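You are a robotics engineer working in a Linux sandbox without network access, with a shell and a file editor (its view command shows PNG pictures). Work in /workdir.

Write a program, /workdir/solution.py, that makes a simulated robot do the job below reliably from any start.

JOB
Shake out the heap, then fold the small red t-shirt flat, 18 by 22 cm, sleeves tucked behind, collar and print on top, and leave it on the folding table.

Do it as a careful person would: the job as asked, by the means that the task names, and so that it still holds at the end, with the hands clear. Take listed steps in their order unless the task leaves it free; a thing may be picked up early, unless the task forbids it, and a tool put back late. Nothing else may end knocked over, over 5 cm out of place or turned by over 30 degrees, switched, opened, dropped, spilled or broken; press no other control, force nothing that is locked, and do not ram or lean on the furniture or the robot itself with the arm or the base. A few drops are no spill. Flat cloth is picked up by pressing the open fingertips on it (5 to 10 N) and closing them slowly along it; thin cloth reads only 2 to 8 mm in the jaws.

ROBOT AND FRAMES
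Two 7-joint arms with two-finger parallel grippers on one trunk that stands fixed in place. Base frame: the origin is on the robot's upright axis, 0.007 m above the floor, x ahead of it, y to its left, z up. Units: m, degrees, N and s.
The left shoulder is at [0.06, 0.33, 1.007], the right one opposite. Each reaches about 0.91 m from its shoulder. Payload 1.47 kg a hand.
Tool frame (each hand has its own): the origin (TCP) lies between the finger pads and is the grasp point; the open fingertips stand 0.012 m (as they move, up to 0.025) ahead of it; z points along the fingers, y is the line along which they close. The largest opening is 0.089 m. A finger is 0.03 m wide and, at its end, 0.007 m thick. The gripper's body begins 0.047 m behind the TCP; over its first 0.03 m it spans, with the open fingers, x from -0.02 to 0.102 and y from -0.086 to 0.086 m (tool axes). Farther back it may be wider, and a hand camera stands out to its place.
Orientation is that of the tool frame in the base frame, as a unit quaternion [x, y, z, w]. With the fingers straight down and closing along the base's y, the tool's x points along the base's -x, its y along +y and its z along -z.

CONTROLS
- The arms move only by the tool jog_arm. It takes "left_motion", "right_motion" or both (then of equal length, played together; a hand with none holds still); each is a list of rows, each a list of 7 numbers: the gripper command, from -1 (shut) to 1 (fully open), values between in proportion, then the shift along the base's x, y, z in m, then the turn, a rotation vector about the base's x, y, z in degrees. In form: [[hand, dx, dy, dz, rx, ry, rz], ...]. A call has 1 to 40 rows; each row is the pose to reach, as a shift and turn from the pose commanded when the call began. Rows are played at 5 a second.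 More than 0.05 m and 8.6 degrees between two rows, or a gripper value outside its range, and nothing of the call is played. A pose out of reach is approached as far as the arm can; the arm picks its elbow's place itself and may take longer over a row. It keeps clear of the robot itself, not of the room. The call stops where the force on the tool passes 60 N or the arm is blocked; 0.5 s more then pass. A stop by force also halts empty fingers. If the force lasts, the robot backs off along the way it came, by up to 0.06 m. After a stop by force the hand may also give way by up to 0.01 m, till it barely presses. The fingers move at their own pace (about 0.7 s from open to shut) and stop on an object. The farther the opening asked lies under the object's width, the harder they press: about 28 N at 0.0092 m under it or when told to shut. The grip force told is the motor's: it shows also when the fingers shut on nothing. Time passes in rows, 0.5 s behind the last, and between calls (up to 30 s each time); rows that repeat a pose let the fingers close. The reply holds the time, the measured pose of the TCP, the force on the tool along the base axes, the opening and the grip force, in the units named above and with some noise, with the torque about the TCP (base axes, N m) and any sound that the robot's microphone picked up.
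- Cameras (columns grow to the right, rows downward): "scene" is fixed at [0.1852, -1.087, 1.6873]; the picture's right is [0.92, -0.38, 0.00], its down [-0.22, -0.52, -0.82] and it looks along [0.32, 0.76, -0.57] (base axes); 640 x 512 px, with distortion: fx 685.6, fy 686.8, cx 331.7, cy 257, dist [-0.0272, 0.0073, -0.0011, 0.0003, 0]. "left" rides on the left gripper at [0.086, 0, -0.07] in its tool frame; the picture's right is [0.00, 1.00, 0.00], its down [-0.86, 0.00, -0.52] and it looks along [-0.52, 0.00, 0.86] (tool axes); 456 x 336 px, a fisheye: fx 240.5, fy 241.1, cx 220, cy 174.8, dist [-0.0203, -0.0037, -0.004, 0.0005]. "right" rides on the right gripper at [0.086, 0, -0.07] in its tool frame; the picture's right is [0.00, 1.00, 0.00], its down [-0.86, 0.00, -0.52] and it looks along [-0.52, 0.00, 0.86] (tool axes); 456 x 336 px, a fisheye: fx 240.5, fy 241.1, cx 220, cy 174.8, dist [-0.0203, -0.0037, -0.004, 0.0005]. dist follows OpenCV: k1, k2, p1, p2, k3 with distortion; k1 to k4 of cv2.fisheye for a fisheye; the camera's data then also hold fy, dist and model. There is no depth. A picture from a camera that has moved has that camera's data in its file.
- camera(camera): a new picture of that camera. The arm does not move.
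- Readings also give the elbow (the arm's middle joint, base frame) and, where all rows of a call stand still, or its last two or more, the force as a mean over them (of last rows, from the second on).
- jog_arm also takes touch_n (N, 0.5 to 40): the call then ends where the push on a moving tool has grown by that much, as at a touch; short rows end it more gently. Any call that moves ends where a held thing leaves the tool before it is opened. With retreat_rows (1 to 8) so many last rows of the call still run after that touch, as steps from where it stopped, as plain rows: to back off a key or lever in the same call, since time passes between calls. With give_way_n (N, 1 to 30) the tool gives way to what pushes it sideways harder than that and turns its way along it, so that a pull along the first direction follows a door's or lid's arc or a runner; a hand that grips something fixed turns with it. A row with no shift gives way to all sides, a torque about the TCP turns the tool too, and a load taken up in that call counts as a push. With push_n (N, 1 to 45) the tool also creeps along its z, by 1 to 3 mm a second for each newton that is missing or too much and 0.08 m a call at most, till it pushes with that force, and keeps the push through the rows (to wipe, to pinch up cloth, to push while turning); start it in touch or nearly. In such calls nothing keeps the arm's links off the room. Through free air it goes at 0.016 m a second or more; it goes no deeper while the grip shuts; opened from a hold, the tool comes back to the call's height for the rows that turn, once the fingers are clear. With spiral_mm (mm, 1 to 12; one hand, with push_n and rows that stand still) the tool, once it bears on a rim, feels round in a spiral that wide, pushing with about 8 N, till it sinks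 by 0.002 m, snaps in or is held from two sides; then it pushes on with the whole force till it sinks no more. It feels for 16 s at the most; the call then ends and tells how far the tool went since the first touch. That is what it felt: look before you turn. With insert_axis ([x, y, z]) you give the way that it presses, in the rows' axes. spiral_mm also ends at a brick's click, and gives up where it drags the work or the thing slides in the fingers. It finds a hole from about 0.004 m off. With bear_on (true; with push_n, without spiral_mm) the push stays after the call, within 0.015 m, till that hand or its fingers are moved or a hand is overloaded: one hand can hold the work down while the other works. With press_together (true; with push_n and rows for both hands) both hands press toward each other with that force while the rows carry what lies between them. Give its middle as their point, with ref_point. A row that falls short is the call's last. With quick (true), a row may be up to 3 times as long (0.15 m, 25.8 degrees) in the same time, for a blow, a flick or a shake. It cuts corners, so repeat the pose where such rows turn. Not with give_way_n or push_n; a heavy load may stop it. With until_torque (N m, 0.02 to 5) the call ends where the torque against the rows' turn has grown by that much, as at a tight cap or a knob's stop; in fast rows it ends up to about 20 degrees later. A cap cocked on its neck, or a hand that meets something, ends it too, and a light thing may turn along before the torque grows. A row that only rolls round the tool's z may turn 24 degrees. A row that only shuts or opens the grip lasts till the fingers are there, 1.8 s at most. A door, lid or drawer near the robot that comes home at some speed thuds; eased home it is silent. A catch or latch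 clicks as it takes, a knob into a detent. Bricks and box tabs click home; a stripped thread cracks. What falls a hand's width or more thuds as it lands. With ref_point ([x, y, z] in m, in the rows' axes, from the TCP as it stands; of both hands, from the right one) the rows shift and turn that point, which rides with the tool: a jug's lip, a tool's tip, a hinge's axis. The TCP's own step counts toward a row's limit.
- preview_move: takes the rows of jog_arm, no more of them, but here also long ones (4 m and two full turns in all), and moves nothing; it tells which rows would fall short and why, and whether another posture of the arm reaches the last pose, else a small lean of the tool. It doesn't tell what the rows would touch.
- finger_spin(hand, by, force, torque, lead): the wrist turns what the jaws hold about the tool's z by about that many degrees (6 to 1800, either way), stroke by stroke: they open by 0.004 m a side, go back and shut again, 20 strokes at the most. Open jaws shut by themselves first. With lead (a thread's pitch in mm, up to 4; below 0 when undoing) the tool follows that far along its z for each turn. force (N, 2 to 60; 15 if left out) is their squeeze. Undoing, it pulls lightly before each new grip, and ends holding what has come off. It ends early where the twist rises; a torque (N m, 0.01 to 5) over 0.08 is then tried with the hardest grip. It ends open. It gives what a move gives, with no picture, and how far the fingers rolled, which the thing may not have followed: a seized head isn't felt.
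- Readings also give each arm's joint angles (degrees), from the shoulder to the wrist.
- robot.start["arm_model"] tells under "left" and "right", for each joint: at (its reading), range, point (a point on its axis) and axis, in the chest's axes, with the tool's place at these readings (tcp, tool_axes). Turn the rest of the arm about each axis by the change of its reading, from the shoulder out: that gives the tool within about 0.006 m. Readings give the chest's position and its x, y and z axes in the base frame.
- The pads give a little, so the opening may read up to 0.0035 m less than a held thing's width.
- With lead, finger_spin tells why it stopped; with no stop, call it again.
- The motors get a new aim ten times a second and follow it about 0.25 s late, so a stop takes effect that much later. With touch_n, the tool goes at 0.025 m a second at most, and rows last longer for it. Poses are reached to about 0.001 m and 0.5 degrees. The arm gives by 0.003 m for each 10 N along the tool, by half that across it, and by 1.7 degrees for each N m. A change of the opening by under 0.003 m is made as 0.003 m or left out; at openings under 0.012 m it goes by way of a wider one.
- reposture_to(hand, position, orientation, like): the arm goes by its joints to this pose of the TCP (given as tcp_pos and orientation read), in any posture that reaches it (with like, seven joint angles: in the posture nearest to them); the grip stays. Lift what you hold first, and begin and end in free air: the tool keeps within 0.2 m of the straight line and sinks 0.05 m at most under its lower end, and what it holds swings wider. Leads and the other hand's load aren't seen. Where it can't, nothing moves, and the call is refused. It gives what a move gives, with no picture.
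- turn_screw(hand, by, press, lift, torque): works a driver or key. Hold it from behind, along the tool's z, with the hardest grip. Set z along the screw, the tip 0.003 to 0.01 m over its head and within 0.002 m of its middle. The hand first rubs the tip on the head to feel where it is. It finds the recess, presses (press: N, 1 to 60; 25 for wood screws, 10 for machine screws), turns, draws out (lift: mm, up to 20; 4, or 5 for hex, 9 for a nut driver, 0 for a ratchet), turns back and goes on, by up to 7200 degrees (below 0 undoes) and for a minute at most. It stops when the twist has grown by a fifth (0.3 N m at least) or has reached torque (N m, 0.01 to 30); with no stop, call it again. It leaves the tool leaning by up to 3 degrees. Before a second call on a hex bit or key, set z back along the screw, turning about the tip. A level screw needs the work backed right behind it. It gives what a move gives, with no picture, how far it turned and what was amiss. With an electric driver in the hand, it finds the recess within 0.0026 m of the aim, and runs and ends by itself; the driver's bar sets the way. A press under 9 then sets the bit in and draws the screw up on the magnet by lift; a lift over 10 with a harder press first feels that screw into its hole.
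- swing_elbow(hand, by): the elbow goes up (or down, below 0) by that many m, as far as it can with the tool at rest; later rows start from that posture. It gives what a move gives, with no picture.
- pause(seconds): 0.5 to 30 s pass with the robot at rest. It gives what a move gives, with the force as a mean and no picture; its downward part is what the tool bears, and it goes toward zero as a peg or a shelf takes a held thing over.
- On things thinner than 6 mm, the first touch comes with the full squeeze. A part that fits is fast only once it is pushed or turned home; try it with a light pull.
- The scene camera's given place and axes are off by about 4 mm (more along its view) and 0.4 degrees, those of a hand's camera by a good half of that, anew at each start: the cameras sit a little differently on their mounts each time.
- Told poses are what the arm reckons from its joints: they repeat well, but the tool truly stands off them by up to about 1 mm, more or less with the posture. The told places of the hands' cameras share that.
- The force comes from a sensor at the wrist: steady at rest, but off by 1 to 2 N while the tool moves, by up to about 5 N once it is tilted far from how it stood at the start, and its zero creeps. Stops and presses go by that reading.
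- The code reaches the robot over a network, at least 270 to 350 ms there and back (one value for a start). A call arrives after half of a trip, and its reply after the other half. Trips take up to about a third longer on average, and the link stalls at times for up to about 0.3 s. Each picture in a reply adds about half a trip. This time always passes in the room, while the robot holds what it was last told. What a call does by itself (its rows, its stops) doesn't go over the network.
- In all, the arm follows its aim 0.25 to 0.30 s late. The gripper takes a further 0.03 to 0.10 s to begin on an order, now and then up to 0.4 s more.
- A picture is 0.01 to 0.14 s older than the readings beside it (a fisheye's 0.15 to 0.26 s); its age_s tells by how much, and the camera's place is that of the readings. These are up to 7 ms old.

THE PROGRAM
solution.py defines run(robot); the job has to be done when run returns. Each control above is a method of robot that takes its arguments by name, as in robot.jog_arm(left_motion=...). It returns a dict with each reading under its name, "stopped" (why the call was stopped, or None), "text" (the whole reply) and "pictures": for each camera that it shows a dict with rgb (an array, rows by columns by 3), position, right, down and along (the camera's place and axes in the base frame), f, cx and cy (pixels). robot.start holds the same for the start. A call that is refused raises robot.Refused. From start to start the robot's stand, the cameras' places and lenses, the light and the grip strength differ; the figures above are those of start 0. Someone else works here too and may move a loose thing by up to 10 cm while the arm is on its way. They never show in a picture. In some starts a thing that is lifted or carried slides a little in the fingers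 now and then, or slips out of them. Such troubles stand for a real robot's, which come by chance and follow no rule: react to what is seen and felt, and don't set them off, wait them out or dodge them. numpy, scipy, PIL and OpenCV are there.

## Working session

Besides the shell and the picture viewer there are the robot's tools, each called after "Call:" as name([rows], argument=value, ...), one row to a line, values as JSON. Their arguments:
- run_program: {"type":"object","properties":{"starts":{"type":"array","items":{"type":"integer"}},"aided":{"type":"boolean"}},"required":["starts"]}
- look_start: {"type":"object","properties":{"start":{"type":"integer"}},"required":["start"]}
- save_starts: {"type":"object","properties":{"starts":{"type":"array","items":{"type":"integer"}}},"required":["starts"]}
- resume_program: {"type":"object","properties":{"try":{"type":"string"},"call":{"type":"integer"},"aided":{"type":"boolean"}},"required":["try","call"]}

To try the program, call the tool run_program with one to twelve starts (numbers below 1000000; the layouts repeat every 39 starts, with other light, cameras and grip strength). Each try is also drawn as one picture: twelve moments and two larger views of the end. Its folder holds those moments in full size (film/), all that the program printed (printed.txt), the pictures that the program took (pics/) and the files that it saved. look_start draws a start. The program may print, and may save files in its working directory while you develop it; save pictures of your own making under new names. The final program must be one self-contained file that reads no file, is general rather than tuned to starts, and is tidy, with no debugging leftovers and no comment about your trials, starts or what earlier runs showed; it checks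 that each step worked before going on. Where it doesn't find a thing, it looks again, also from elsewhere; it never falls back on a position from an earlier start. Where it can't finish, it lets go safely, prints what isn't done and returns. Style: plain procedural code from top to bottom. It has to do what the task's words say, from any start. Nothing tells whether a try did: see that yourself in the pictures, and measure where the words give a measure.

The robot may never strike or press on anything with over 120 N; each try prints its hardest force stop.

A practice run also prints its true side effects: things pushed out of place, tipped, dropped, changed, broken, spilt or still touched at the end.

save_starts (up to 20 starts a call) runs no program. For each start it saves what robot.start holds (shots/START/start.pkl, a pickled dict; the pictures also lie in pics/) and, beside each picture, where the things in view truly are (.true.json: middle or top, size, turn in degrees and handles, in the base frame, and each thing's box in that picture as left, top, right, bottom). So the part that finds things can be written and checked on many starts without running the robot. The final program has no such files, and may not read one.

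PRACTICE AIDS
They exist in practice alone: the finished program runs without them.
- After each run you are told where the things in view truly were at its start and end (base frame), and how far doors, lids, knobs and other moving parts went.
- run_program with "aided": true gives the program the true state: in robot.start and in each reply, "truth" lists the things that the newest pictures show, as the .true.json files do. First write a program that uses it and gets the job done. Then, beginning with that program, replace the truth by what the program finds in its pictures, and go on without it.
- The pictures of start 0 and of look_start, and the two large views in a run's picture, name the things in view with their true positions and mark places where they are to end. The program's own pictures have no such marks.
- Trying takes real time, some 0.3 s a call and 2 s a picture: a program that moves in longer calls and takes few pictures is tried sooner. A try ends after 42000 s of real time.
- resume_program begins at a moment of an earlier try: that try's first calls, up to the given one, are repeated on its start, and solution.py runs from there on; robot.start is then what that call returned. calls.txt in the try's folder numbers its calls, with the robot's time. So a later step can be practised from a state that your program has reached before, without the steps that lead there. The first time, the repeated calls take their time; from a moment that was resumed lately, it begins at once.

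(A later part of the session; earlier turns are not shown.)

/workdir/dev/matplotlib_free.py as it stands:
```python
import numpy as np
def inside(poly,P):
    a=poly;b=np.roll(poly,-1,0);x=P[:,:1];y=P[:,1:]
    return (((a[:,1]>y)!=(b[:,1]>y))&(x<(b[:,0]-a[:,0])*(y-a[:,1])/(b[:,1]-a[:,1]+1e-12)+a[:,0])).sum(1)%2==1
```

```bash
cd /workdir/dev; cat parts/10_motion.py parts/20_vision.py
```

```text
import itertools

import cv2
import numpy as np
from scipy import ndimage
from scipy.spatial import cKDTree
from scipy.spatial.transform import Rotation

HANDS = ("left", "right")
OTHER = {"left": "right", "right": "left"}
SIDE = {"left": 1.0, "right": -1.0}
UP = np.array([0.0, 0.0, 1.0])

# All work is planned in the table's frame: z up from its top, x toward the wall, y to the left.
FRONT, BACK, RIGHT, LEFT = -0.20, 0.40, -0.36, 0.64
FURNITURE = np.array([
    [[FRONT, -1.5, -1.0], [1.0, 1.0, 0.0]],        # table and washer
    [[0.07, 0.205, 0.0], [1.0, 1.0, 0.35]],        # towel warmer
    [[0.025, 0.23, 0.13], [0.08, 0.26, 0.27]],     # its handle
    [[0.19, -1.5, 0.51], [1.0, 0.06, 1.0]],        # shelf with its load
    [[0.27, -1.5, 0.42], [1.0, 0.0, 0.52]],        # shelf brackets
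    [[0.33, 0.06, 0.0], [1.0, 0.25, 0.25]],        # plug and cord
    [[0.40, -1.5, -1.0], [1.0, 1.0, 2.0]],         # back wall
    [[-2.0, 0.645, -1.0], [1.0, 1.0, 2.0]],        # side wall
    [[-0.72, 0.595, 0.05], [-0.15, 0.7, 0.44]],    # towel rail
])
WRIST_REACH = 0.632
HAND_CAMERA = np.array([0.086, 0.0, -0.07])
SHUT, WIDE = -1.0, 1.0
BRISK = {"step": 0.09, "swing": 20.0}
FASTEST = {"step": 0.149, "swing": 25.5}

rig = {}


# ---------------------------------------------------------------- geometry

def unit(v):
    v = np.asarray(v, float)
    return v / (np.linalg.norm(v, axis=-1, keepdims=True) + 1e-12)


def heading(degrees):
    return np.array([np.cos(np.radians(degrees)), np.sin(np.radians(degrees))])


def bearing(v):
    return np.degrees(np.arctan2(v[1], v[0]))


def wrap(degrees):
    return (degrees + 180) % 360 - 180


def across(v):
    return np.array([-v[1], v[0]])


def at(xy, z):
    return np.array([xy[0], xy[1], z])


def turn(vector):
    """Rotation matrix of a rotation vector in radians."""
    return cv2.Rodrigues(np.asarray(vector, float))[0]


def turn_between(start, end):
    return cv2.Rodrigues(end @ start.T)[0].ravel()


def fingers_down(yaw, tilt=0.0):
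    """Tool axes with the camera on the side `yaw` and the fingertips swung that way by `tilt`."""
    return turn(np.radians(yaw) * UP) @ turn([0, -np.radians(tilt), 0]) @ np.diag([1.0, -1.0, -1.0])


def to_table(point):
    return (np.asarray(point, float) - rig["origin"]) @ rig["axes"]


def set_frame(yaw, origin):
    """Fix the table's frame and express the arm model in it."""
    rig["yaw"], rig["axes"], rig["origin"] = yaw, turn(np.radians(yaw) * UP), np.asarray(origin, float)
    start = rig["start"]
    chest, chest_axes = np.array(start["chest position"]), np.array(start["chest axes"])
    spin = chest_axes @ rig["axes"]
    for hand in HANDS:
        model = start["arm_model"][hand]
        rig[hand] = {
            "at": np.array(model["at"]),
            "range": np.array(model["range"]),
            "point": to_table(chest + np.array(model["point"]) @ chest_axes),
            "axis": unit(np.array(model["axis"]) @ spin),
            "tcp": to_table(chest + np.array(model["tcp"]) @ chest_axes),
            "tool": Rotation.from_matrix((np.array(model["tool_axes"]) @ spin).T).as_matrix(),
        }


# ---------------------------------------------------------------- arm model

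def shoulder(hand):
    return rig[hand]["point"][0]


def arm_pose(hand, joints):
    """TCP, tool axes, joint points and joint axes at these joint angles."""
    arm = rig[hand]
    spin, shift = np.eye(3), np.zeros(3)
    points, axes = np.empty((7, 3)), np.empty((7, 3))
    for i, angle in enumerate(np.radians(joints - arm["at"])):
        points[i], axes[i] = spin @ arm["point"][i] + shift, spin @ arm["axis"][i]
        spin = spin @ turn(arm["axis"][i] * angle)
        shift = points[i] - spin @ arm["point"][i]
    return spin @ arm["tcp"] + shift, spin @ arm["tool"], points, axes


def follow(hand, joints, point, tool, spare=0):
    """Joint angles after a short step to a pose, or None where the arm can't take it."""
    low, high = rig[hand]["range"].T + np.array([[1], [-1]]) * (2 + 12 * spare)
    low[2], high[2], high[3] = (-70, 70, 150) if spare else (low[2], high[2], 160)
    low, high, before = np.minimum(low, joints - 0.5), np.maximum(high, joints + 0.5), joints
    joints = joints * [1, 1, 0.97, 1, 1, 1, 1]  # the controller lets the upper arm's roll relax
    for _ in range(10):
        tcp, now, points, axes = arm_pose(hand, joints)
        error = np.concatenate([point - tcp, 0.3 * turn_between(now, tool)])
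        if error @ error < 0.001 ** 2:
            calm = not spare or np.abs(joints - before)[:4].max() < 40
            return joints if calm and np.all((joints > low) & (joints < high)) else None
        jacobian = np.vstack([np.cross(axes, tcp - points).T, 0.3 * axes.T])
        step = jacobian.T @ np.linalg.solve(jacobian @ jacobian.T + 1e-4 * np.eye(6), error)
        joints = joints + np.degrees(step)
    return None


def gripper_balls(tcp, tool):
    """Spheres (x, y, z, radius) that enclose a gripper's body and its camera."""
    body = np.array([[0, 0, -0.25, 0.05], [0, 0, -0.18, 0.05], [0, 0, -0.115, 0.055], [0, 0.05, -0.07, 0.032],
                     [0, -0.05, -0.07, 0.032], [0.095, 0, -0.08, 0.025]])
    return np.column_stack([tcp + body[:, :3] @ tool.T, body[:, 3]])


def arm_balls(hand, joints):
    """Spheres that enclose an arm with its gripper."""
    tcp, tool, points, axes = arm_pose(hand, joints)
    side, root, elbow, wrist = SIDE[hand], points[0], points[3], points[4]
    upper, fore = points[2] - root, side * axes[4]
    centres = [root - 0.11 * UP, root, root - 0.07 * side * axes[1], root + 0.4 * upper - 0.04 * side * axes[1],
               root + 0.7 * upper, elbow, elbow + 0.08 * side * axes[3], wrist + 0.27 * fore + 0.04 * side * axes[3],
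               wrist + 0.18 * fore, wrist + 0.09 * fore, wrist, wrist - 0.06 * side * axes[5]]
    radii = [0.06, 0.06, 0.055, 0.07, 0.055, 0.055, 0.05, 0.065, 0.045, 0.055, 0.045, 0.045]
    return np.vstack([np.column_stack([centres, radii]), gripper_balls(tcp, tool)])


def room_gap(balls):
    centres = balls[:, None, :3]
    outside = np.maximum(np.maximum(FURNITURE[:, 0] - centres, centres - FURNITURE[:, 1]), 0)
    return (np.linalg.norm(outside, axis=2) - balls[:, 3:]).min()


def arms_gap(one, two):
    return (np.linalg.norm(one[:, None, :3] - two[:, :3], axis=2) - one[:, 3:] - two[:, 3]).min()


def wrist_span(hand, point, tool):
    """How far from its shoulder the wrist has to be for this pose."""
    back = shoulder(hand) - point + 0.247 * tool[:, 2]
    along = back @ tool[:, 2]
    return np.hypot(along, np.sqrt(max(back @ back - along ** 2, 0)) - 0.076)


def leaned(hand, point, tool):
    """The tool axes, swung away from the shoulder just as far as it takes to reach the point."""
    axis = unit(np.cross(point - shoulder(hand), UP))
    for angle in np.radians(np.arange(0, 86, 1.5)):
        swung = turn(axis * angle) @ tool
        if wrist_span(hand, point, swung) <= WRIST_REACH:
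            break
    return swung


def outward(hand, point):
    return bearing(point[:2] - shoulder(hand)[:2])


def relaxed(hand, point, yaw=None):
    """Tool axes for carrying cloth: fingers down, swung out when far from the shoulder and in when near."""
    tool = fingers_down(outward(hand, point) if yaw is None else yaw)
    lean = np.interp(wrist_span(hand, point, tool), [0.15, 0.3, 0.42, 0.9], [-30, 0, 0, 70])
    return turn(np.radians(lean) * unit(np.cross(point - shoulder(hand), UP))) @ tool


# ---------------------------------------------------------------- motion

def grip_for(opening):
    return opening / 0.0445 - 1


def note(reply):
    rig["now"] = {**rig["now"], **reply}
    return reply


def tcp_of(hand):
    return to_table(rig["now"][hand + "_tcp_pos"])


def tool_of(hand):
    return rig["axes"].T @ Rotation.from_quat(rig["now"][hand + "_orientation"]).as_matrix()


def force_of(hand):
    return np.array(rig["now"][hand + "_wrist_force"]) @ rig["axes"]


def posture():
    """Both arms as they stand: the state from which a motion is planned."""
    return {hand: {"point": tcp_of(hand), "tool": tool_of(hand), "grip": rig["grip"][hand],
                   "joints": np.array(rig["now"][hand + "_joint angles"])} for hand in HANDS}


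def plan(ways, begin=None, step=0.045, swing=8.0, margin=0.012):
    """Rows along waypoints (point, tool, grip[, least rows]) per hand; None if out of reach or too tight.

    From a state marked "spare", which the arms will only roughly have, wider margins are kept."""
    state = dict(begin or posture())
    spare = state.get("spare", 0)
    balls = {hand: arm_balls(hand, state[hand]["joints"]) for hand in HANDS}
    room = {hand: min(margin + 0.006 * spare, room_gap(balls[hand]) - 0.002) for hand in ways}
    between = min(margin + 0.01 * spare, arms_gap(balls["left"], balls["right"]) - 0.002)
    rows = []
    for goals in zip(*ways.values()):
        before, legs, count = dict(state), {}, 1
        for hand, (point, tool, grip, *least) in zip(ways, goals):
            shift = np.zeros(3) if point is None else point - before[hand]["point"]
            tool = before[hand]["tool"] if tool is None else tool
            if point is not None:
                tool = leaned(hand, point, tool)
            spin = turn_between(before[hand]["tool"], tool)
            legs[hand] = shift, spin, 0.0 if grip is None else grip - before[hand]["grip"]
            count = max(count, np.linalg.norm(shift) / step, np.degrees(np.linalg.norm(spin)) / swing, *least)
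        count = int(np.ceil(count))
        for share in np.arange(1, count + 1) / count:
            for hand, (shift, spin, squeeze) in legs.items():
                point, tool = before[hand]["point"] + share * shift, turn(share * spin) @ before[hand]["tool"]
                joints = follow(hand, state[hand]["joints"], point, tool, spare)
                if joints is None:
                    rig["why"] = hand, "reach", point
                    return None
                balls[hand] = arm_balls(hand, joints)
                if room_gap(balls[hand]) < room[hand]:
                    rig["why"] = hand, "room", point
                    return None
                state[hand] = {"point": point, "tool": tool, "joints": joints,
                               "grip": before[hand]["grip"] + share * squeeze}
            if arms_gap(balls["left"], balls["right"]) < between:
                rig["why"] = "arms", point
                return None
            rows.append({**state, "moving": tuple(ways)})
    return rows


def play(rows, **options):
    """Send planned rows, forty a call; the last reply tells whether they were stopped."""
    hands = [hand for hand in HANDS if any(hand in row["moving"] for row in rows)]
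    origin = posture()
    for done in range(0, len(rows), 40):
        batch = rows[done:done + 40]
        motions = {hand + "_motion": [
            [float(np.clip(row[hand]["grip"], SHUT, WIDE)),
             *(rig["axes"] @ (row[hand]["point"] - origin[hand]["point"])).tolist(),
             *np.degrees(rig["axes"] @ turn_between(origin[hand]["tool"], row[hand]["tool"])).tolist()]
            for row in batch] for hand in hands}
        reply = note(rig["robot"].jog_arm(**motions, **options))
        origin = batch[-1]
        for hand in hands:
            rig["grip"][hand] = origin[hand]["grip"]
        if reply["stopped"]:
            break
    return reply


def together(*steps):
    """Waypoints per hand from steps that give one waypoint for each hand."""
    return {hand: [step[hand] for step in steps] for hand in steps[0]}


def chain(stages, begin=None, **pace):
    """Rows of several plans played one after the other; None if one of them fails."""
    rows = []
    for ways in stages:
        more = plan(ways, rows[-1] if rows else begin, **pace)
        if more is None:
            return None
        rows += more
    return rows


def route(goals, begin=None, detours=0):
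    """Brisk rows that take empty hands to their goals, at once or by turns: straight, over an arch or by a detour."""
    begin = begin or posture()
    for attempt in range(2 + detours):
        ways = {hand: [goal] for hand, goal in goals.items()}
        for hand in goals if attempt else ():
            middle = at((begin[hand]["point"] + goals[hand][0]) / 2, 0.34)
            if middle[0] > -0.15:
                middle[1] = min(middle[1], 0.0)
            if attempt > 1:
                middle = begin[hand]["point"] + rig["luck"].uniform([-0.25, -0.25, -0.05], [0.1, 0.2, 0.2])
            away = middle[:2] - shoulder(hand)[:2]
            middle = at(middle[:2] + unit(away) * max(0.0, 0.3 - np.linalg.norm(away)), max(middle[2], 0.14))
            ways[hand].insert(0, (middle, relaxed(hand, middle), None))
        singly = [{hand: way} for hand, way in ways.items()]
        for stages in [[ways], singly, singly[::-1]][:2 * len(ways) - 1]:
            rows = chain(stages, begin, **BRISK)
            if rows:
                return rows
    return None


def first(options):
    return next(filter(None, options), None)


def unwind(hand, point, tool):
    """Go to a pose by the joints, ending in the arm's plain posture; tells whether that could be done."""
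    plain = min((np.array([angle, 0, 0, 90, 0, 90, 0.0]) for angle in range(-150, 151, 5)),
                key=lambda joints: np.linalg.norm(arm_pose(hand, joints)[0] - point))
    goal, state = follow(hand, plain, point, tool), posture()
    if goal is None:
        return False
    other = arm_balls(OTHER[hand], state[OTHER[hand]]["joints"])
    gaps = [min(room_gap(balls), arms_gap(balls, other))
            for balls in (arm_balls(hand, joints) for joints in np.linspace(state[hand]["joints"], goal, 20))]
    if min(gaps) < min(0.02, gaps[0] - 0.002):
        return False
    try:
        reply = rig["robot"].reposture_to(hand=hand, position=(rig["axes"] @ point + rig["origin"]).tolist(),
                                          orientation=Rotation.from_matrix(rig["axes"] @ tool).as_quat().tolist(),
                                          like=goal.tolist())
    except rig["robot"].Refused:
        return False
    return not note(reply)["stopped"]


# ---------------------------------------------------------------- pictures

CELL = 0.002
MAP_X, MAP_Y = np.arange(-0.30, 0.42, CELL), np.arange(-0.48, 0.64, CELL)
MAP = np.stack(np.meshgrid(MAP_X, MAP_Y, indexing="ij"), -1)
ON_TABLE = (MAP[..., 0] > FRONT) & (MAP[..., 0] < BACK) & (MAP[..., 1] > RIGHT)
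UNDER_WARMER = (MAP[..., 0] > 0.06) & (MAP[..., 1] > 0.195)
OPEN_GRIPPER = np.array([
    [[-0.019, 0.040, -0.06], [0.019, 0.060, 0.016]], [[-0.019, -0.060, -0.06], [0.019, -0.040, 0.016]],
    [[-0.021, 0.045, -0.09], [0.021, 0.092, -0.022]], [[-0.021, -0.092, -0.09], [0.021, -0.045, -0.022]],
    [[-0.04, -0.07, -0.2], [0.04, 0.07, -0.062]],
])


def project(picture, points):
    """Pixels of base-frame points, and which of them the picture covers."""
    rays = np.asarray(points, float) - picture["position"]
    x, y, z = rays @ picture["right"], rays @ picture["down"], rays @ picture["along"]
    k = picture.get("dist", np.zeros(5))
    if picture.get("model") == "fisheye":
        radius = np.hypot(x, y) + 1e-12
        angle = np.arctan2(radius, z)
        gain = angle * np.polyval([k[3], k[2], k[1], k[0], 1], angle ** 2) / radius
        u, v, covered = x * gain, y * gain, angle < 1.02
    else:
        x, y = x / np.maximum(z, 0.01), y / np.maximum(z, 0.01)
        square = x * x + y * y
        gain = np.polyval([k[4], k[1], k[0], 1], np.minimum(square, 2))
        u = x * gain + 2 * k[2] * x * y + k[3] * (square + 2 * x * x)
        v = y * gain + k[2] * (square + 2 * y * y) + 2 * k[3] * x * y
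        covered = (z > 0.01) & (square < 2)
    u, v = picture["cx"] + picture["f"] * u, picture["cy"] + picture.get("fy", picture["f"]) * v
    rows, columns = picture["rgb"].shape[:2]
    return u, v, covered & (u > 1) & (u < columns - 2) & (v > 1) & (v < rows - 2)


def sample(picture, points):
    u, v, covered = project(picture, points)
    return cv2.remap(picture["rgb"], u.astype(np.float32), v.astype(np.float32), cv2.INTER_LINEAR), covered


def behind_boxes(eye, points, boxes):
    rays = points - eye + 1e-9
    hidden = np.zeros(points.shape[:-1], bool)
    for low, high in boxes:
        one, two = (low - eye) / rays, (high - eye) / rays
        enter, leave = np.minimum(one, two).max(-1), np.maximum(one, two).min(-1)
        hidden |= (enter < leave) & (enter < 1) & (leave > 0)
    return hidden


def hidden_cells(camera, eye):
    """Cells of the map that furniture or the robot hide from a camera."""
    coarse = MAP[1::3, 1::3]
    points = np.dstack([coarse, np.full(coarse.shape[:2], 0.004)])
    hidden = behind_boxes(eye, points, FURNITURE[[1, 3]])
    rays, state = unit(points - eye), posture()
    for hand, arm in state.items():
        tcp, tool = arm["point"], arm["tool"]
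        hidden |= behind_boxes((eye - tcp) @ tool, (points - tcp) @ tool, OPEN_GRIPPER)
        for ball in arm_balls(hand, arm["joints"])[:12 if hand == camera else None]:
            offset = ball[:3] - eye
            along = rays @ offset
            hidden |= (along > 0) & (offset @ offset - along ** 2 < (ball[3] + 0.015) ** 2)
    return cv2.resize(hidden.astype(np.float32), MAP.shape[1::-1]) > 0


def top_view(camera, picture):
    """A picture redrawn on the table's plane, with the table's colour made neutral."""
    points = np.dstack([MAP, np.full(MAP.shape[:2], 0.004)])
    rgb, seen = sample(picture, points @ rig["axes"].T + rig["origin"])
    eye = to_table(picture["position"])
    seen &= ~hidden_cells(camera, eye)
    tone = np.log(cv2.GaussianBlur(rgb.astype(np.float32), (0, 0), 0.6) + 6)
    red = tone[..., 0] - tone[..., 1]
    if (seen & ON_TABLE).sum() > 500:
        bare = seen & ON_TABLE & (red < np.percentile(red[seen & ON_TABLE], 8) + 0.15)
        tone -= np.median(tone[bare], axis=0)
    return {"rgb": rgb, "tone": tone, "seen": seen, "eye": eye}


def disc(radius):
    size = 2 * int(round(radius / CELL)) + 1
    return cv2.getStructuringElement(cv2.MORPH_ELLIPSE, (size, size))


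def morph(mask, operation, radius):
    return cv2.morphologyEx(mask.astype(np.uint8), operation, disc(radius)) > 0


def cloth_cells(view):
    """Red cloth in a top view, with the print on it filled in."""
    tone, seen = view["tone"], view["seen"]
    red, yellow = tone[..., 0] - tone[..., 1], tone[..., 1] - tone[..., 2]
    strong = seen & ON_TABLE & (red > 0.45)
    if strong.sum() < 100:
        return np.zeros_like(seen)
    cloth = seen & (red > 0.42 * np.median(red[strong])) & (ON_TABLE | (red > yellow + 0.2))
    cloth |= seen & (yellow > 0.6) & (MAP[..., 0] > FRONT + 0.012) & morph(cloth, cv2.MORPH_DILATE, 0.02)
    return ndimage.binary_fill_holes(morph(morph(cloth, cv2.MORPH_CLOSE, 0.004), cv2.MORPH_OPEN, 0.004))


def shirt_cells(view):
    """The largest patch of red cloth on the table."""
    labels, count = ndimage.label(cloth_cells(view))
    return labels == 1 + np.bincount(labels[ON_TABLE], minlength=count + 2)[1:].argmax()


def outline(mask):
    """The mask's rim in table coordinates, anticlockwise, a point every 4 mm."""
    rim = max(cv2.findContours(mask.astype(np.uint8), cv2.RETR_EXTERNAL, cv2.CHAIN_APPROX_NONE)[0], key=len)[:, 0]
    rim = ndimage.gaussian_filter1d(MAP[rim[:, 1], rim[:, 0]], 1.0, axis=0, mode="wrap")
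    return evenly(rim, 0.004)


def evenly(polygon, step):
    closed = np.vstack([polygon, polygon[:1]])
    length = np.concatenate([[0], np.cumsum(np.linalg.norm(np.diff(closed, axis=0), axis=1))])
    stations = np.arange(0, length[-1], step)
    return np.column_stack([np.interp(stations, length, values) for values in closed.T])


def corners_of(mask):
    """Convex corners of a mask: (point, inward direction, turn in degrees)."""
    rim = outline(mask)
    behind, ahead = unit(rim - np.roll(rim, 7, 0)), unit(np.roll(rim, -7, 0) - rim)
    bend = wrap(bearing(ahead.T) - bearing(behind.T))
    peaks = np.flatnonzero((bend == ndimage.maximum_filter1d(bend, 13, mode="wrap")) & (bend > 25))
    return [(rim[i], unit(ahead[i] - behind[i]), bend[i]) for i in peaks]


def cell_of(points):
    index = np.round((np.asarray(points) - MAP[0, 0]) / CELL).astype(int)
    return np.clip(index[..., 0], 0, len(MAP_X) - 1), np.clip(index[..., 1], 0, len(MAP_Y) - 1)


def local_shift(earlier, view, point):
    """How far the cloth round a point lies off its place in an earlier view, and the share that still differs."""
    mask, now = earlier["shirt"], cloth_cells(view)
    distance = np.linalg.norm(MAP - point, axis=-1)
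    near = view["seen"] & earlier["seen"] & (distance < 0.06)
    if near.sum() < 500:
        return np.zeros(2), 0.0
    weight = np.exp(-(distance[near] / 0.035) ** 2)
    shifts = np.array(list(itertools.product(np.arange(-0.024, 0.025, CELL), repeat=2)))
    wrong = (mask[cell_of(MAP[near] - shifts[:, None])] != now[near]) @ weight / weight.sum()
    best = np.argmin(wrong + np.linalg.norm(shifts, axis=1))
    return shifts[best], wrong[best]


def area_of(mask):
    return mask.sum() * CELL ** 2
```

```bash
cd /workdir/dev; cat parts/25_shirt.py parts/30_handling.py parts/50_folding.py
```

```text
# ---------------------------------------------------------------- recognising the shirt

# The shirt's cut as it lies face down: x from the hem to the collar, y to the wearer's left.
LENGTH = 0.42
HALF_CUT = {"hem": (0.0, 0.155), "armpit": (0.247, 0.152), "cuff": (0.233, 0.196), "sleeve": (0.315, 0.246),
            "shoulder": (0.378, 0.15), "collar": (LENGTH, 0.048), "neck": (0.404, 0.026)}
CUT = np.vstack([np.array(list(HALF_CUT.values())) * [1, -1], list(HALF_CUT.values())[::-1]])
CUT_RIM = evenly(CUT, 0.004)
CUT_TREE = cKDTree(CUT_RIM)
PRINT_MIDDLE, PRINT_SIZE = np.array([0.287, 0.0]), np.array([0.115, 0.135])


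def normals_of(rim):
    return -across(unit(np.roll(rim, -2, 0) - np.roll(rim, 2, 0)).T).T


def spun(points, degrees):
    return np.asarray(points) @ np.array([heading(degrees), heading(degrees + 90)])


def placed(lie, points):
    """Where points of the cut are on the table when the shirt lies so."""
    return lie["hem"] + lie["size"] * spun(points, lie["angle"])


def on_cut(lie, points):
    return spun(points - lie["hem"], -lie["angle"]) / lie["size"]


def cells_within(polygon):
    corners = np.round((polygon - MAP[0, 0]) / CELL).astype(np.int32)[:, ::-1]
    return cv2.fillPoly(np.zeros(MAP.shape[:2], np.uint8), [corners], 1) > 0


def print_cells(view):
    """Cells of the shirt that show the white lettering or the yellow car."""
    green, inner = view["tone"][..., 1], morph(view["shirt"], cv2.MORPH_ERODE, 0.006) & view["seen"]
    return inner & (green > 0.45 * np.median(green[view["shirt"]]))


def likely_lies(rim, weight):
    """Placements of the cut that many stretches of a rim vote for."""
    normals, lies = normals_of(rim), []
    for angle in range(0, 360, 5):
        mine, its = np.nonzero(normals @ spun(normals_of(CUT_RIM), angle).T > 0.95)
        cells = np.round((rim[mine] - spun(CUT_RIM[its] - [0.24, 0], angle)) / 0.005).astype(int)
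        low = cells.min(0)
        votes = np.zeros(cells.max(0) - low + 1, np.float32)
        np.add.at(votes, tuple((cells - low).T), weight[mine])
        votes = cv2.GaussianBlur(votes, (0, 0), 1.3)
        middle = (np.unravel_index(votes.argmax(), votes.shape) + low) * 0.005
        lies.append((votes.max(), {"hem": middle - 0.24 * heading(angle), "angle": angle, "size": 1.0}))
    return [lie for _, lie in sorted(lies, key=lambda option: -option[0])[:36]]


def agreement(lie, rim, slack):
    """For each rim point: how well it lies on the cut's rim, how far outside that it is, and the normal there."""
    points = on_cut(lie, rim)
    nearest = CUT_TREE.query(points)[1]
    normals = normals_of(CUT_RIM)[nearest]
    offset = points - CUT_RIM[nearest]
    aligned = np.clip(((normals_of(points) * normals).sum(1) - 0.75) / 0.2, 0, 1)
    return aligned * np.exp(-(offset ** 2).sum(1) / (2 * slack ** 2)), (offset * normals).sum(1), normals


def refined(lie, rim, weight):
    """The lie shifted, turned and sized to fit the rim closely."""
    for slack in (0.012, 0.01, 0.008, 0.006, 0.006):
        match, outside, normals = agreement(lie, rim, slack)
        points = on_cut(lie, rim)
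        slopes = np.column_stack([normals, (across(points.T).T * normals).sum(1), (points * normals).sum(1)])
        weighted = slopes.T * match * weight
        step = np.linalg.solve(weighted @ slopes + np.diag([0.3, 0.3, 0.02, 0.6]),
                               weighted @ outside + [0, 0, 0, 0.6 * (1 - lie["size"])])
        lie = {"hem": placed(lie, step[:2]), "angle": lie["angle"] + np.degrees(step[2]),
               "size": float(np.clip(lie["size"] + step[3], 0.93, 1.07))}
    return lie


def recognise(view):
    """How the shirt's flat part lies: place, turn and size, which face is up, and how sure that is."""
    rim = outline(view["shirt"])
    weight = np.interp(rim[:, 0], [FRONT + 0.03, FRONT + 0.07], [0.25, 1.0])
    printed, best = print_cells(view), None
    for lie in likely_lies(rim, weight):
        lie = refined(lie, rim, weight)
        match = agreement(lie, rim, 0.007)[0]
        run = ndimage.uniform_filter1d(match, 25, mode="wrap")
        stray = view["shirt"] & ~morph(cells_within(placed(lie, CUT)), cv2.MORPH_DILATE, 0.012)
        zone = cells_within(placed(lie, PRINT_MIDDLE + 0.58 * PRINT_SIZE * [(1, 1), (-1, 1), (-1, -1), (1, -1)]))
        shown, astray = (printed & zone).sum() * CELL ** 2, (printed & ~zone).sum() * CELL ** 2
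        score = 0.004 * (match * run) @ weight - 12 * stray.sum() * CELL ** 2 + 40 * shown - 20 * astray
        if best is None or score > best["score"]:
            best = {**lie, "score": score, "face_up": shown > 0.0002, "rim": rim, "match": match}
    return {**best, "sure": best["score"] > 0.28 and area_of(view["shirt"]) > 0.062}


# ---------------------------------------------------------------- looking and pinching

class Hindered(Exception):
    """A step could not be carried out; the shirt has to be looked at again."""


def perform(rows, what, **options):
    if not rows:
        raise Hindered("found no safe way to " + what)
    if play(rows, **options)["stopped"] and "touch_n" not in options:
        raise Hindered("was stopped trying to " + what)


def parking_poses(hand):
    toward = outward(hand, np.array([0.0, -0.1]))
    for aside, radius in itertools.product((30, 15, 0, -15), (0.32, 0.4)):
        point = at(shoulder(hand)[:2] + radius * heading(toward + SIDE[hand] * aside), 0.24)
        yield point, fingers_down(outward(hand, point)), WIDE


def lookout_poses(hand, nearest, y):
    """Poses from which the hand's camera sees the table from x = `nearest` on, past its own fingers."""
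    for x, z in itertools.product(np.arange(0.0, -0.3, -0.04), (0.66, 0.62, 0.56)):
        tool = fingers_down(0, 39 - np.degrees(np.arctan2(x - nearest, z)))
        point = np.array([x, y, z]) - tool @ HAND_CAMERA
        if wrist_span(hand, point, tool) < WRIST_REACH - 0.005:
            yield point, tool, WIDE


def photograph(camera):
    return top_view(camera, rig["robot"].camera(camera=camera)["pictures"][camera])


def view_from(nearest, y):
    """Park the far arm, raise the near one over the table and take its picture."""
    poses = {rig["far"]: list(parking_poses(rig["far"])), rig["near"]: list(lookout_poses(rig["near"], nearest, y))}
    rows = first(route(dict(zip(poses, pair))) for pair in itertools.product(*[some[:6] for some in poses.values()]))
    if rows:
        perform(rows + rows[-1:], "look at the table", quick=True)
    for hand, options in poses.items():
        if rows and abs(rig["now"][hand + "_joint angles"][2]) < 25:
            continue
        single = None if rows else first(route({hand: pose}, detours=10) for pose in options)
        if single:
            perform(single + single[-1:], "look at the table", quick=True)
        elif not any(unwind(hand, point, tool) for point, tool, _ in options) and not rows and hand == rig["near"]:
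            raise Hindered("found no safe way to look at the table")
    return photograph(rig["near"])


def look():
    """The table from above with the shirt marked; a second picture fills in what the first one misses."""
    view = view_from(FRONT - 0.03, -0.07)
    shirt = shirt_cells(view)
    cut = morph(shirt, cv2.MORPH_DILATE, 0.004) & ~view["seen"] & ~UNDER_WARMER
    if cut.sum() > 30:
        x, y = MAP[cut].mean(0)
        other = view_from(FRONT + (0.1 if x > 0.1 else -0.1), np.clip(y, -0.15, 0.12))
        view["tone"] = np.where(view["seen"][..., None], view["tone"], other["tone"])
        view["seen"] |= other["seen"]
        shirt = shirt_cells(view)
    return {**view, "shirt": shirt}


def pinch_height(tool):
    """Height of the TCP at which the shut fingertips touch the table."""
    return -0.0245 * tool[2, 2] + 0.015 * abs(tool[2, 0])


def pinch_tools(hand, spot):
    """(cost, tool axes) of the ways to set both fingertips on the table at a spot, best first."""
    options, point = [], at(spot["point"], 0.04)
    for aside, tilt in itertools.product(range(0, 360, 15), (0, 15, 30, 42, 52, -20, -35)):
        yaw, askew = spot["closing"] + 90 + aside, abs(wrap(2 * aside)) / 2
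        twist = abs(wrap(yaw - outward(hand, spot["point"])))
        tool = fingers_down(yaw, tilt)
        if askew > spot["leeway"] or twist > 130 or not 0.17 < wrist_span(hand, point, tool) < WRIST_REACH - 0.01:
            continue
        balls = gripper_balls(point, tool)
        forearm = balls[0] + np.outer([0.08, 0.16], [*-heading(outward(hand, balls[0])), 0.3, 0.1])
        if room_gap(np.vstack([balls, forearm])) > 0.02:
            options.append((20 * askew / spot["leeway"] + 0.7 * abs(tilt) + 0.003 * twist ** 2, tool))
    return sorted(options, key=lambda option: option[0])


def descent(spots, tools, begin, margin):
    return plan({hand: [(at(spot["point"], 0.085), tools[hand], grip_for(spot["opening"]), 2),
                        (at(spot["point"], pinch_height(tools[hand]) + 0.016), tools[hand], None, 2)]
                 for hand, spot in spots.items()}, begin, margin=margin, **BRISK)


def approach(spots, goes_on, begin=None, tries=12):
    """Rows that bring each hand's camera over its spot, and the tool axes to pinch with.

    `goes_on` plans, from the arms' state at the pinch, what is to follow; that has to be possible too."""
    choices = itertools.product(*[pinch_tools(hand, spot) for hand, spot in spots.items()])
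    choices = sorted(choices, key=lambda choice: sum(cost for cost, _ in choice))
    for choice in choices[:tries] + choices[tries::len(choices) // (2 * tries) + 1]:
        tools = {hand: tool for hand, (_, tool) in zip(spots, choice)}
        rows = route({hand: (at(spots[hand]["point"] - 0.8 * (tool @ HAND_CAMERA)[:2], 0.125), tool, WIDE)
                      for hand, tool in tools.items()}, {**(begin or posture()), "spare": 1})
        down = rows and descent(spots, tools, rows[-1], 0.012)
        if down and goes_on(down[-1]):
            return rows, tools
    return None


def holds(hand):
    return rig["grip"][hand] == SHUT and rig["now"][hand + "_gripper_width"] > 0.0008


def check_hold(hands):
    if not all(holds(hand) for hand in hands):
        raise Hindered("lost hold of the cloth")


def come_down(view, spots, way):
    """Check the spots from close above and lower the fingertips to them."""
    if not way:
        raise Hindered("found no safe way to reach the shirt")
    rows, tools = way
    perform(rows + rows[-1:], "reach the shirt", quick=True)
    tolerance = (0.3 if area_of(view["shirt"]) < 0.06 or holds(rig["near"]) else 0.15) + 0.08 * rig["setbacks"]
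    for hand, spot in spots.items():
        shift, wrong = local_shift(view, photograph(hand), spot["point"])
        if wrong > tolerance:
            raise Hindered("found the shirt moved")
        spot["point"] = spot["point"] + shift
    perform(descent(spots, tools, posture(), 0.002), "come down on the shirt", quick=True)


def pinch(view, spots, way):
    """Press the open fingertips on the spots and close them slowly along the cloth."""
    come_down(view, spots, way)
    closing = {hand: [(None, None, None, 5), (tcp_of(hand) + 0.001 * UP, None, SHUT, 5), (None, None, SHUT)]
               for hand in spots}
    perform(plan(closing, margin=-1), "pinch the cloth", push_n=8, insert_axis=[0, 0, -1])
    check_hold(spots)


def let_go(hands, away=(0.0, 0.0)):
    """Open the fingers a little and draw them up off the cloth."""
    def leaving(shift, homeward, rise):
        ways = {}
        for hand in hands:
            point, back = tcp_of(hand), -homeward * heading(outward(hand, tcp_of(hand)))
            ways[hand] = [(point + 0.001 * UP, None, max(rig["grip"][hand], grip_for(0.028)), 2),
                          (point + at(shift + 0.3 * back, 0.25 * rise), None, None),
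                          (point + at(shift + back, rise), None, None)]
        return plan(ways, margin=0.0)
    perform(first(leaving(*option) for option in ((away, 0, 0.12), ((0, 0), 0, 0.12), ((0, 0), 0.06, 0.12),
                                                  ((0, 0), 0.03, 0.05), ((0, 0), 0, 0))), "let go")


# ---------------------------------------------------------------- folding

WIDTH, HEIGHT = 0.18, 0.22


def carry_rows(spots, begin):
    """Rows that carry pinched cloth over in an arc, the wrists leaning ahead so that its edge falls forward."""
    for ease in (1.0, 0.75, 0.5, 0.25, 0.0, -0.3):
        ways = {}
        for hand, spot in spots.items():
            point, tool, travel = begin[hand]["point"], begin[hand]["tool"], spot["travel"]
            leans = np.degrees(np.arcsin(-tool[:2, 2] @ unit(travel)))
            roll = np.radians(ease and ease * spot["lean"] - leans) * at(across(unit(travel)), 0)
            end = at(point[:2] + travel, pinch_height(turn(roll) @ tool) + spot["layers"])
            ways[hand] = [(point + share * (end - point) + 2 * spot["apex"] * np.sqrt(share * (1 - share)) * UP,
                           turn(share * roll) @ tool, None) for share in (0.06, 0.2, 0.4, 0.6, 0.8, 0.94, 1.0)]
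        rows = plan(ways, begin, step=0.03, margin=0.006)
        if rows:
            rig["ease"] = ease
            return rows
    return None


def carry(view, spots):
    """Fold the cloth at the spots over by their travel; False, with nothing moved, if the arms can't."""
    way = approach(spots, lambda state: carry_rows(spots, state))
    log("carry", {hand: (spot["point"], spot["travel"]) for hand, spot in spots.items()}, bool(way) or rig["why"])
    if way:
        pinch(view, spots, way)
        perform(carry_rows(spots, posture()), "fold the cloth over")
        log("ease", rig["ease"], [(round(bearing(tool[:2, 1])), round(np.degrees(np.arccos(-tool[2, 2])))) for tool in way[1].values()])
        let_go(spots, 0.03 * unit(sum(spot["travel"] for spot in spots.values())))
    return bool(way)


def flap_spots(view, lie, side, lower=0.0):
    """Where to pinch what stands out at one side of the fold's width: at the sleeve and at the hem."""
    rim = outline(view["shirt"])
    along, aside = (on_cut(lie, rim) * lie["size"]).T
    outward_way = side * heading(lie["angle"] + 90)
    spots = []
    for part, slant in ((along > 0.22, lower), (along < 0.16, 0.15)):
        tip = np.argmax(np.where(part, side * aside - slant * along, -1))
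        excess = side * aside[tip] - WIDTH / 2
        inward = unit(MAP[view["shirt"] & (np.linalg.norm(MAP - rim[tip], axis=-1) < 0.04)].mean(0) - rim[tip])
        point = np.maximum(rim[tip] + FOLD_DEPTH * inward, [FRONT + 0.016, RIGHT + 0.016])
        reach = (point - lie["hem"]) @ outward_way - WIDTH / 2
        if excess > 0.018:
            spots.append({"point": point, "closing": lie["angle"] + FOLD_CLOSING, "leeway": 90, "opening": 0.035, "excess": excess,
                          "travel": -max(2 * reach - 0.012, excess + 0.01) * outward_way,
                          "apex": 0.01 + 0.5 * reach, "lean": 45, "layers": 0.012})
    return spots


def fold_side(view, lie, side):
    """Fold a side in with both hands, or else its widest part with one."""
    pairs, singles = [], []
    for lower in LOWER:
        spots = flap_spots(view, lie, side, lower)
        pairs += [dict(zip(HANDS, pair)) for pair in itertools.permutations(spots, 2)
                  if BOTH and crowding(pair[0]["point"], pair[1]["point"]) < 1]
        singles += [{hand: spot} for spot in spots for hand in (rig["near"], rig["far"])]
    singles.sort(key=lambda single: -first(single.values())["excess"])
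    if not any(carry(view, option) for option in pairs + singles):
        raise Hindered("could not reach the shirt's side")


def fold_in_half(view, lie):
    way = heading(lie["angle"])
    along, aside = (on_cut(lie, MAP[view["shirt"]]) * lie["size"]).T
    top, neck = along.max(), along[np.abs(aside) < 0.012].max() - NECK_DEPTH
    travel = 2 * (neck - (top - HEIGHT)) - 0.02
    spot = {"point": lie["hem"] + neck * way, "closing": lie["angle"] + 90, "leeway": 60, "opening": 0.035,
            "travel": -travel * way, "apex": APEX, "lean": 55, "layers": 0.012}
    if not any(carry(view, {hand: spot}) for hand in (rig["near"], rig["far"])):
        raise Hindered("could not reach the collar")


def slide(view, point, travel):
    """Press the open fingertips on the cloth and draw all of it along the table."""
    hand = rig["near"]
    spots = {hand: {"point": point, "closing": bearing(travel) + 90, "leeway": 40, "opening": 0.085}}

    def drawing(state):
        return plan({hand: [(None, None, None, 5), (state[hand]["point"] + at(travel, 0), None, None)]},
                    state, step=0.012, margin=-1)
    come_down(view, spots, approach(spots, drawing))
    perform(drawing(posture()), "slide the shirt", push_n=4, insert_axis=[0, 0, -1])
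    let_go([hand])
```

```bash
cd /workdir/dev; cat parts/40_shaking.py; cat wt.sh; cat brief.py; grep -n "'t'" world.py
```

```text
# ---------------------------------------------------------------- shaking out

LAY_X = -0.16
HEM_CORNERS = np.multiply(HALF_CUT["hem"], [[1, 1], [1, -1]])
SLEEVE_TIPS = np.multiply(HALF_CUT["sleeve"], [[1, 1], [1, -1]])


def shake_rows(hands, begin, stroke):
    steps = [{hand: (begin[hand]["point"] - drop * UP, None, None) for hand in hands}
             for drop in (stroke, 0, stroke, 0, 0)]
    return plan(together(*steps), begin, **FASTEST)


def shake(hands):
    """Jerk the hanging shirt up and down."""
    rows = first(shake_rows(hands, posture(), stroke) for stroke in (0.13, 0.08, 0.04, 0.0))
    perform(rows, "shake the shirt", quick=True)
    check_hold(hands)


def trail_rows(hand, begin):
    """Rows that hang the shirt from one hand, and rows that then draw it along the table toward the far arm."""
    held, side = begin[hand]["point"], SIDE[rig["far"]]
    lift = at(held[:2] - 0.03 * heading(outward(hand, held)), max(held[2], 0.15))
    for half, z, toward, x in itertools.product((0.23, 0.15), (0.54, 0.45), (side, -side), (-0.07, -0.1)):
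        ys = np.array([0.03 - half, 0.11 - half, half]) * toward - 0.05
        poses = [(point, relaxed(hand, point), None) for point in np.column_stack([[x] * 3, ys, [z, z - 0.09, 0.045]])]
        up = plan({hand: [(lift, None, None, 2), poses[0]]}, begin, **BRISK)
        out = up and plan({hand: poses[1:]}, up[-1], **BRISK)
        if out and shake_rows([hand], up[-1], 0.08):
            return up, out
    return None, None


def shake_by_one_hand(hand):
    up, out = trail_rows(hand, posture())
    perform(up, "lift the shirt", quick=True)
    rig["airborne"] = True
    shake([hand])
    perform(out, "draw the shirt out", quick=True)
    let_go([hand])


def span_of(state):
    """The line from the right hand to the left: its middle, the way it faces and its length."""
    left, right = state["left"]["point"][:2], state["right"]["point"][:2]
    return (left + right) / 2, wrap(bearing(left - right) - 90), np.linalg.norm(left - right)


def yaw_of(tool):
    """The side that the camera would be on if the fingers were swung straight down."""
    return np.degrees(np.arctan2(tool[1, 0] + tool[0, 1], tool[0, 0] - tool[1, 1]))


def both_hands(begin, middle, facing, gap, z):
    """Waypoints at the ends of a level line; the hands turn along with it as far as is easy."""
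    step = {}
    for hand in HANDS:
        point = at(middle + SIDE[hand] * gap / 2 * heading(facing + 90), z)
        yaw = yaw_of(begin[hand]["tool"]) + facing - span_of(begin)[1]
        yaw = outward(hand, point) + np.clip(wrap(yaw - outward(hand, point)), -75, 75)
        step[hand] = point, relaxed(hand, point, yaw), None
    return step


def stretch_rows(begin, gap):
    middle, facing, _ = span_of(begin)
    return plan(together(both_hands(begin, middle, facing, gap, begin["left"]["point"][2])), begin, step=0.01)


def hoist_rows(begin):
    """Rows that lift two pinches and turn the shirt to hang along the table's front, with room to stretch it."""
    middle, facing, gap = span_of(begin)
    for lead, goal in itertools.product((0.0, 0.2), ((-0.11, -0.06), (-0.14, -0.02), (-0.13, -0.1), (-0.2, -0.06))):
        steps = [both_hands(begin, middle + max(share, lead) * (goal - middle), (1 - share) * facing, gap,
                            0.13 + 0.3 * share ** 0.6) for share in np.linspace(0, 1, 3 + int(abs(facing) / 25))]
        rows = plan(together(*steps), begin, **BRISK)
        if rows and stretch_rows(rows[-1], 0.52):
            return rows
    return None


def stretch():
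    """Draw the hands apart until the cloth between them is just taut."""
    perform(first(stretch_rows(posture(), gap) for gap in (0.52, 0.48, 0.42)), "stretch the shirt", touch_n=3)
    check_hold(HANDS)


def fling_rows(begin, end, facing, travel, depth):
    """Rows to the start of a swing, and the swing that throws the shirt out and lays it down."""
    gap, way = span_of(begin)[2] - 0.005, heading(facing)
    ahead = np.array([1, 1, 1, 1, 1, 1, 0.95, 0.7, 0.35, 0]) * travel - [0.22, 0.22, 0.12, 0, 0, 0, 0, 0, 0, 0]
    heights = 0.04 + np.array([0.39, 0.41, 0.38, 0.32, 0.43, 0.36, 0.22, 0.11, 0.06, 0]) * min(1, depth / 0.38)
    steps = [both_hands(begin, end + x * way, facing, gap, max(z, RELEASE)) for x, z in zip(ahead, heights)]
    ready = plan(together(both_hands(begin, end + (travel - 0.09) * way, facing, gap, heights[0])), begin, **BRISK)
    swing = ready and plan(together(*steps), ready[-1], **FASTEST)
    return (ready, swing) if swing and len(swing) == len(steps) else None


def lay_sites(gap, depth, wanted, last):
    """Where the hands may end, which way they throw and how far they travel back, best first.

    The `wanted` points of the hanging shirt should land where they are easy to pinch."""
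    sites = []
    for facing, y in itertools.product((0,) if last else (0, 15, -15), np.arange(-0.22, 0.07, 0.02)):
        half = gap / 2 * heading(facing + 90)
        end = np.array([LAY_X + abs(half[0]), y])
        places = np.vstack([end + spun(wanted, facing), end + half, end - half])
        awkward = np.maximum(-0.31 - places[:, 1], places[:, 1] - np.interp(places[:, 0], [-0.1, 0], [0.2, 0.09]))
        beyond = np.linalg.norm(end + SIDE[rig["near"]] * half - shoulder(rig["far"])[:2]) - 0.8
        cost = 40 * (awkward.clip(0) ** 2).sum() + 0.003 * abs(facing)
        cost = 5 * cost if last else cost + 2 * max(beyond, 0) + 0.1 * min(crowding(*places[:2]), 1)
        for travel in np.arange(0, 0.25, 0.03):
            if all(np.linalg.norm(at(end + travel * heading(facing) + SIDE[hand] * half, min(depth + 0.09, 0.47))
                                  - shoulder(hand)) < 0.89 for hand in HANDS):
                sites.append((cost - travel, end, facing, travel))
    return [site[1:] for site in sorted(sites, key=lambda site: site[0])]


def hung(grips, points):
    """Points of the cut when the shirt hangs from two grips: how far below them and to the left of their middle."""
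    along = unit(grips[0] - grips[1])
    below = across(along) * np.sign(([0.22, 0.0] - grips[0]) @ across(along) + 1e-9)
    return (points - (grips[0] + grips[1]) / 2) @ np.column_stack([below, along])


def shake_by_both_hands(grips):
    """Lift, stretch and shake the pinched shirt and throw it out flat; `grips` are the held points of the cut."""
    perform(hoist_rows(posture()), "lift the shirt", quick=True)
    rig["airborne"] = True
    check_hold(HANDS)
    stretch()
    shake(HANDS)
    stretch()
    gap = span_of(posture())[2]
    depth, wanted, last = np.interp(gap, [0.36, 0.46], [0.35, 0.29]), [(0.25, 0.2), (0.25, -0.2)], False
    if grips is not None and abs(np.linalg.norm(grips[0] - grips[1]) - gap) < 0.06:
        depth, last = max(hung(grips, CUT)[:, 0].max(), 0.27), throws_needed(grips) < 1
        wanted = hung(grips, SLEEVE_TIPS if last else HEM_CORNERS)
    sites = lay_sites(gap, depth, wanted, last)
    ready, swing = first(fling_rows(posture(), *site, depth) for site in sites) or (None, None)
    perform(ready, "carry the shirt", quick=True)
    perform(swing, "lay the shirt out", quick=True)
    landed = np.zeros_like(ON_TABLE)
    for camera in ("scene", *HANDS):
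        landed |= cloth_cells(photograph(camera)) & ON_TABLE & (MAP[..., 0] > span_of(posture())[0][0] + 0.04)
        if area_of(landed) > 0.025:
            return let_go(HANDS, (-0.02, 0.0))
    raise Hindered("did not get the shirt onto the table")


def put_down():
    """After a setback: bring what is still held onto the table and open the hands."""
    keeper = first(hand for hand in (rig["near"], rig["far"]) if holds(hand) and rig["airborne"])
    others = [hand for hand in HANDS if hand != keeper and rig["grip"][hand] < 0.9]
    if others:
        let_go(others)
    if keeper:
        rows = first(route({OTHER[keeper]: pose}) for pose in parking_poses(OTHER[keeper]))
        if rows:
            play(rows, quick=True)
        up, out = trail_rows(keeper, posture())
        low = at(np.clip(tcp_of(keeper)[:2], (-0.08, -0.2), (0.1, 0.05)), 0.06)
        rows = up + out if up else plan({keeper: [(low, relaxed(keeper, low), None)]}, margin=0.0)
        if rows:
            play(rows, quick=True)
        let_go([keeper])


def crowding(left, right):
    """0 where both hands can pinch at these points with ease, up to 1 where they hardly can, more where not."""
    shares = np.linspace(0, 1, 12)[:, None]
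    arms = [point + shares * (shoulder(hand)[:2] - point) for hand, point in zip(HANDS, (left, right))]
    reach = max(np.linalg.norm(arm[0] - arm[-1]) for arm in arms)
    apart = np.linalg.norm(arms[0][:, None] - arms[1], axis=2).min()
    warmer = np.linalg.norm(np.maximum([0.05, 0.21] - np.vstack(arms), 0), axis=1).min()
    crossed = abs(wrap(bearing(left - right) - 90 + rig["yaw"]))
    return max(0, (reach - 0.82) / 0.05, (0.15 - apart) / 0.16, (0.12 - warmer) / 0.05, (crossed - 70) / 50)


def throws_needed(grips):
    """About how many throws have to follow one by these grips, until each hand has had its own hem corner."""
    off = np.linalg.norm(grips - HEM_CORNERS, axis=1).max()
    if off < 0.08:
        return 4 * off
    flap = -hung(grips, CUT)[:, 0].min()
    held = np.linalg.norm(HEM_CORNERS[:, None] - grips, axis=2).min(1) < 0.07
    hidden = ~held & (hung(grips, HEM_CORNERS)[:, 0] < flap + 0.03)
    return 2 - held[HANDS.index(rig["far"])] + hidden.sum() + 4 * flap


def corner_spots(view, lie):
    """Places to pinch at the corners of the lying shirt, with the point of the cut there and a measure of doubt."""
    spots = []
    for corner, inward, bend in corners_of(view["shirt"]):
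        grip = on_cut(lie, corner)
        near = np.linalg.norm(lie["rim"] - corner, axis=1) < 0.05
        doubt = 0.6 * (1 - lie["match"][near].mean()) + 5 * min(CUT_TREE.query(grip)[0], 0.1) if lie["sure"] else 0
        depth = SHALLOW if lie["sure"] and doubt < 0.2 else 0.018
        point = np.maximum(corner + depth * inward, [FRONT + 0.016, RIGHT + 0.016])
        if view["shirt"][cell_of(point)]:
            spots.append({"point": point, "closing": bearing(inward), "leeway": 90, "opening": 0.04,
                          "grip": on_cut(lie, point) * [1, -1 if lie["face_up"] else 1],
                          "doubt": doubt + max(0, 1 - bend / 70)})
    return spots


def making_way(begin, spot):
    """Rows that carry the near hand's pinch round to where it lets the far hand reach its spot."""
    near, far = rig["near"], rig["far"]
    held = begin[near]["point"][:2]
    start = bearing(held - spot["point"])
    radius = np.clip(0.85 * np.linalg.norm(held - spot["point"]), 0.22, 0.3)
    for angle in sorted(SIDE[near] * np.array([-20, 10, 40, 70, 95]), key=lambda angle: abs(angle - start)):
        arc = [at(spot["point"] + radius * heading(angle), 0.11) for angle in np.linspace(start, angle, 4)[1:]]
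        if arc[-1][1] > RIGHT - 0.08 and crowding(**{near: arc[-1][:2], far: spot["point"]}) < 0.6:
            rows = plan({near: [(at(held - 0.01 * heading(outward(near, held)), 0.07), None, None)]
                         + [(point, relaxed(near, point), None) for point in arc]}, begin, step=0.06, swing=20)
            if rows and approach({far: spot}, hoist_rows, rows[-1], tries=4):
                return rows
    return None


def pinch_pair(view, pair):
    """Pinch two corners, at once or one after the other; False, with nothing moved, if neither can be done."""
    near, far = rig["near"], rig["far"]
    way = crowding(pair["left"]["point"], pair["right"]["point"]) < 0.7 and approach(pair, hoist_rows)
    if way:
        pinch(view, pair, way)
        return True
    way = approach({near: pair[near]}, lambda state: making_way(state, pair[far]), tries=2)
    if way:
        pinch(view, {near: pair[near]}, way)
        perform(making_way(posture(), pair[far]), "make way for the other hand", quick=True)
        pinch(view, {far: pair[far]}, approach({far: pair[far]}, hoist_rows))
    return bool(way)


def pair_cost(left, right, sure):
    """The lower, the sooner a throw by these two spots leads to the shirt lying flat on its face."""
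    cost = left["doubt"] + right["doubt"] + 0.3 * min(1, crowding(left["point"], right["point"]))
    if not sure:
        return cost - 4 * np.linalg.norm(left["point"] - right["point"])
    grips = np.array([left["grip"], right["grip"]])
    needed, repeats = throws_needed(grips), sum(np.abs(grips - earlier).max() < 0.06 for earlier in rig["tried"])
    return cost + needed + repeats * (0.3 if needed < 1 else 1.2)


def single_cost(spot, sure, middle):
    """Likewise for a shake by one hand, which leaves that corner within the far hand's reach."""
    if sure and np.linalg.norm(spot["grip"] - HEM_CORNERS[HANDS.index(rig["far"])]) < 0.06:
        return 3.0 + spot["doubt"]
    return 7.0 + spot["doubt"] - 5 * np.linalg.norm(spot["point"] - middle)


def shake_out(view, lie, by_both):
    """One round of shaking, by the most promising corners that the hands can take."""
    near, spots, middle = rig["near"], corner_spots(view, lie), MAP[view["shirt"]].mean(0)
    options = [(single_cost(spot, lie["sure"], middle), [spot]) for spot in spots]
    if by_both:
        pairs = itertools.product(*[[spot for spot in spots if pinch_tools(hand, spot)] for hand in HANDS])
        options += [(pair_cost(left, right, lie["sure"]), [left, right]) for left, right in pairs
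                    if np.linalg.norm(left["point"] - right["point"]) > 0.19]
    options.sort(key=lambda option: option[0] + rig["luck"].random() * (0.15 + 0.5 * rig["setbacks"]))
    for cost, chosen in options:
        if len(chosen) == 2:
            closing = bearing(chosen[0]["point"] - chosen[1]["point"])
            grips = np.array([spot["grip"] for spot in chosen]) if lie["sure"] else None
            log("pair", cost, chosen[0]["point"], chosen[1]["point"], grips)
            if pinch_pair(view, {hand: {**spot, "closing": closing} for hand, spot in zip(HANDS, chosen)}):
                rig["tried"] += [grips] if lie["sure"] else []
                return shake_by_both_hands(grips)
        else:
            way = approach({near: chosen[0]}, lambda state: trail_rows(near, state)[1], tries=4)
            if way:
                pinch(view, {near: chosen[0]}, way)
                return shake_by_one_hand(near)
    raise Hindered("found no corner of the shirt within reach")
#!/bin/bash
rm -rf /tmp/fake/w_start*; export OMP_NUM_THREADS=1 OPENBLAS_NUM_THREADS=1
echo "$@" | xargs -n1 -P2 timeout 200 python3 world.py
python3 brief.py /tmp/fake/w_start*
"""one line per run"""
import sys,re
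import numpy as np
M={'H':(0,.155),'A':(.247,.152),'C':(.233,.196),'T':(.315,.246),'S':(.378,.15),'N':(.42,.048)}
def name(g):
    d,k=min((np.hypot(g[0]-x,abs(g[1])-y),k) for k,(x,y) in M.items()); return (k if d<0.06 else '?')+'rl'[g[1]>0]
for d in sorted(sys.argv[1:],key=lambda d:int(d.split('start')[-1])):
    out=[];pend=None;n=0;t=''
    for l in open(d+'/log.txt'):
        w=l.split()
        if not w: continue
        if w[0]=='==': out.append(f"|{w[3][1:]}"); t=w[2]; n=0
        elif w[0]=='pair':
            m=re.search(r'(\[\[.*\]\])',l); pend=''.join(map(name,eval(m.group(1)))) if m else '??'; pend='-'*n+pend; n+=1
        elif w[0]=='carry': out.append(('F2' if l.count(':(')==2 else 'F1') if w[-1]=='True' else '.')
        elif len(w)>1 and w[1]=='pinch' and pend: out.append(pend+('s' if l.count(']w')==1 else '')); pend=None
        elif w[0]=='HINDERED': out.append('!<'+' '.join(w[1:]).replace('found no safe way to','nw')[:70]+'>')
        elif w[0] in('rect','GONE','STOPPED','done','Not') or 'Error' in w[0]: out.append(l.strip()[:60])
    print(d.split('start')[-1],t,' '.join(out))
66:        return {'t':s.r['t'],'text':'','pictures':{camera:p},'truth':[dict(name='shirt',own_corners=B[:4],neck=B[4],lies_open=round((im[...,0]!=180).sum()/len(G)*0.9,2))]}
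```

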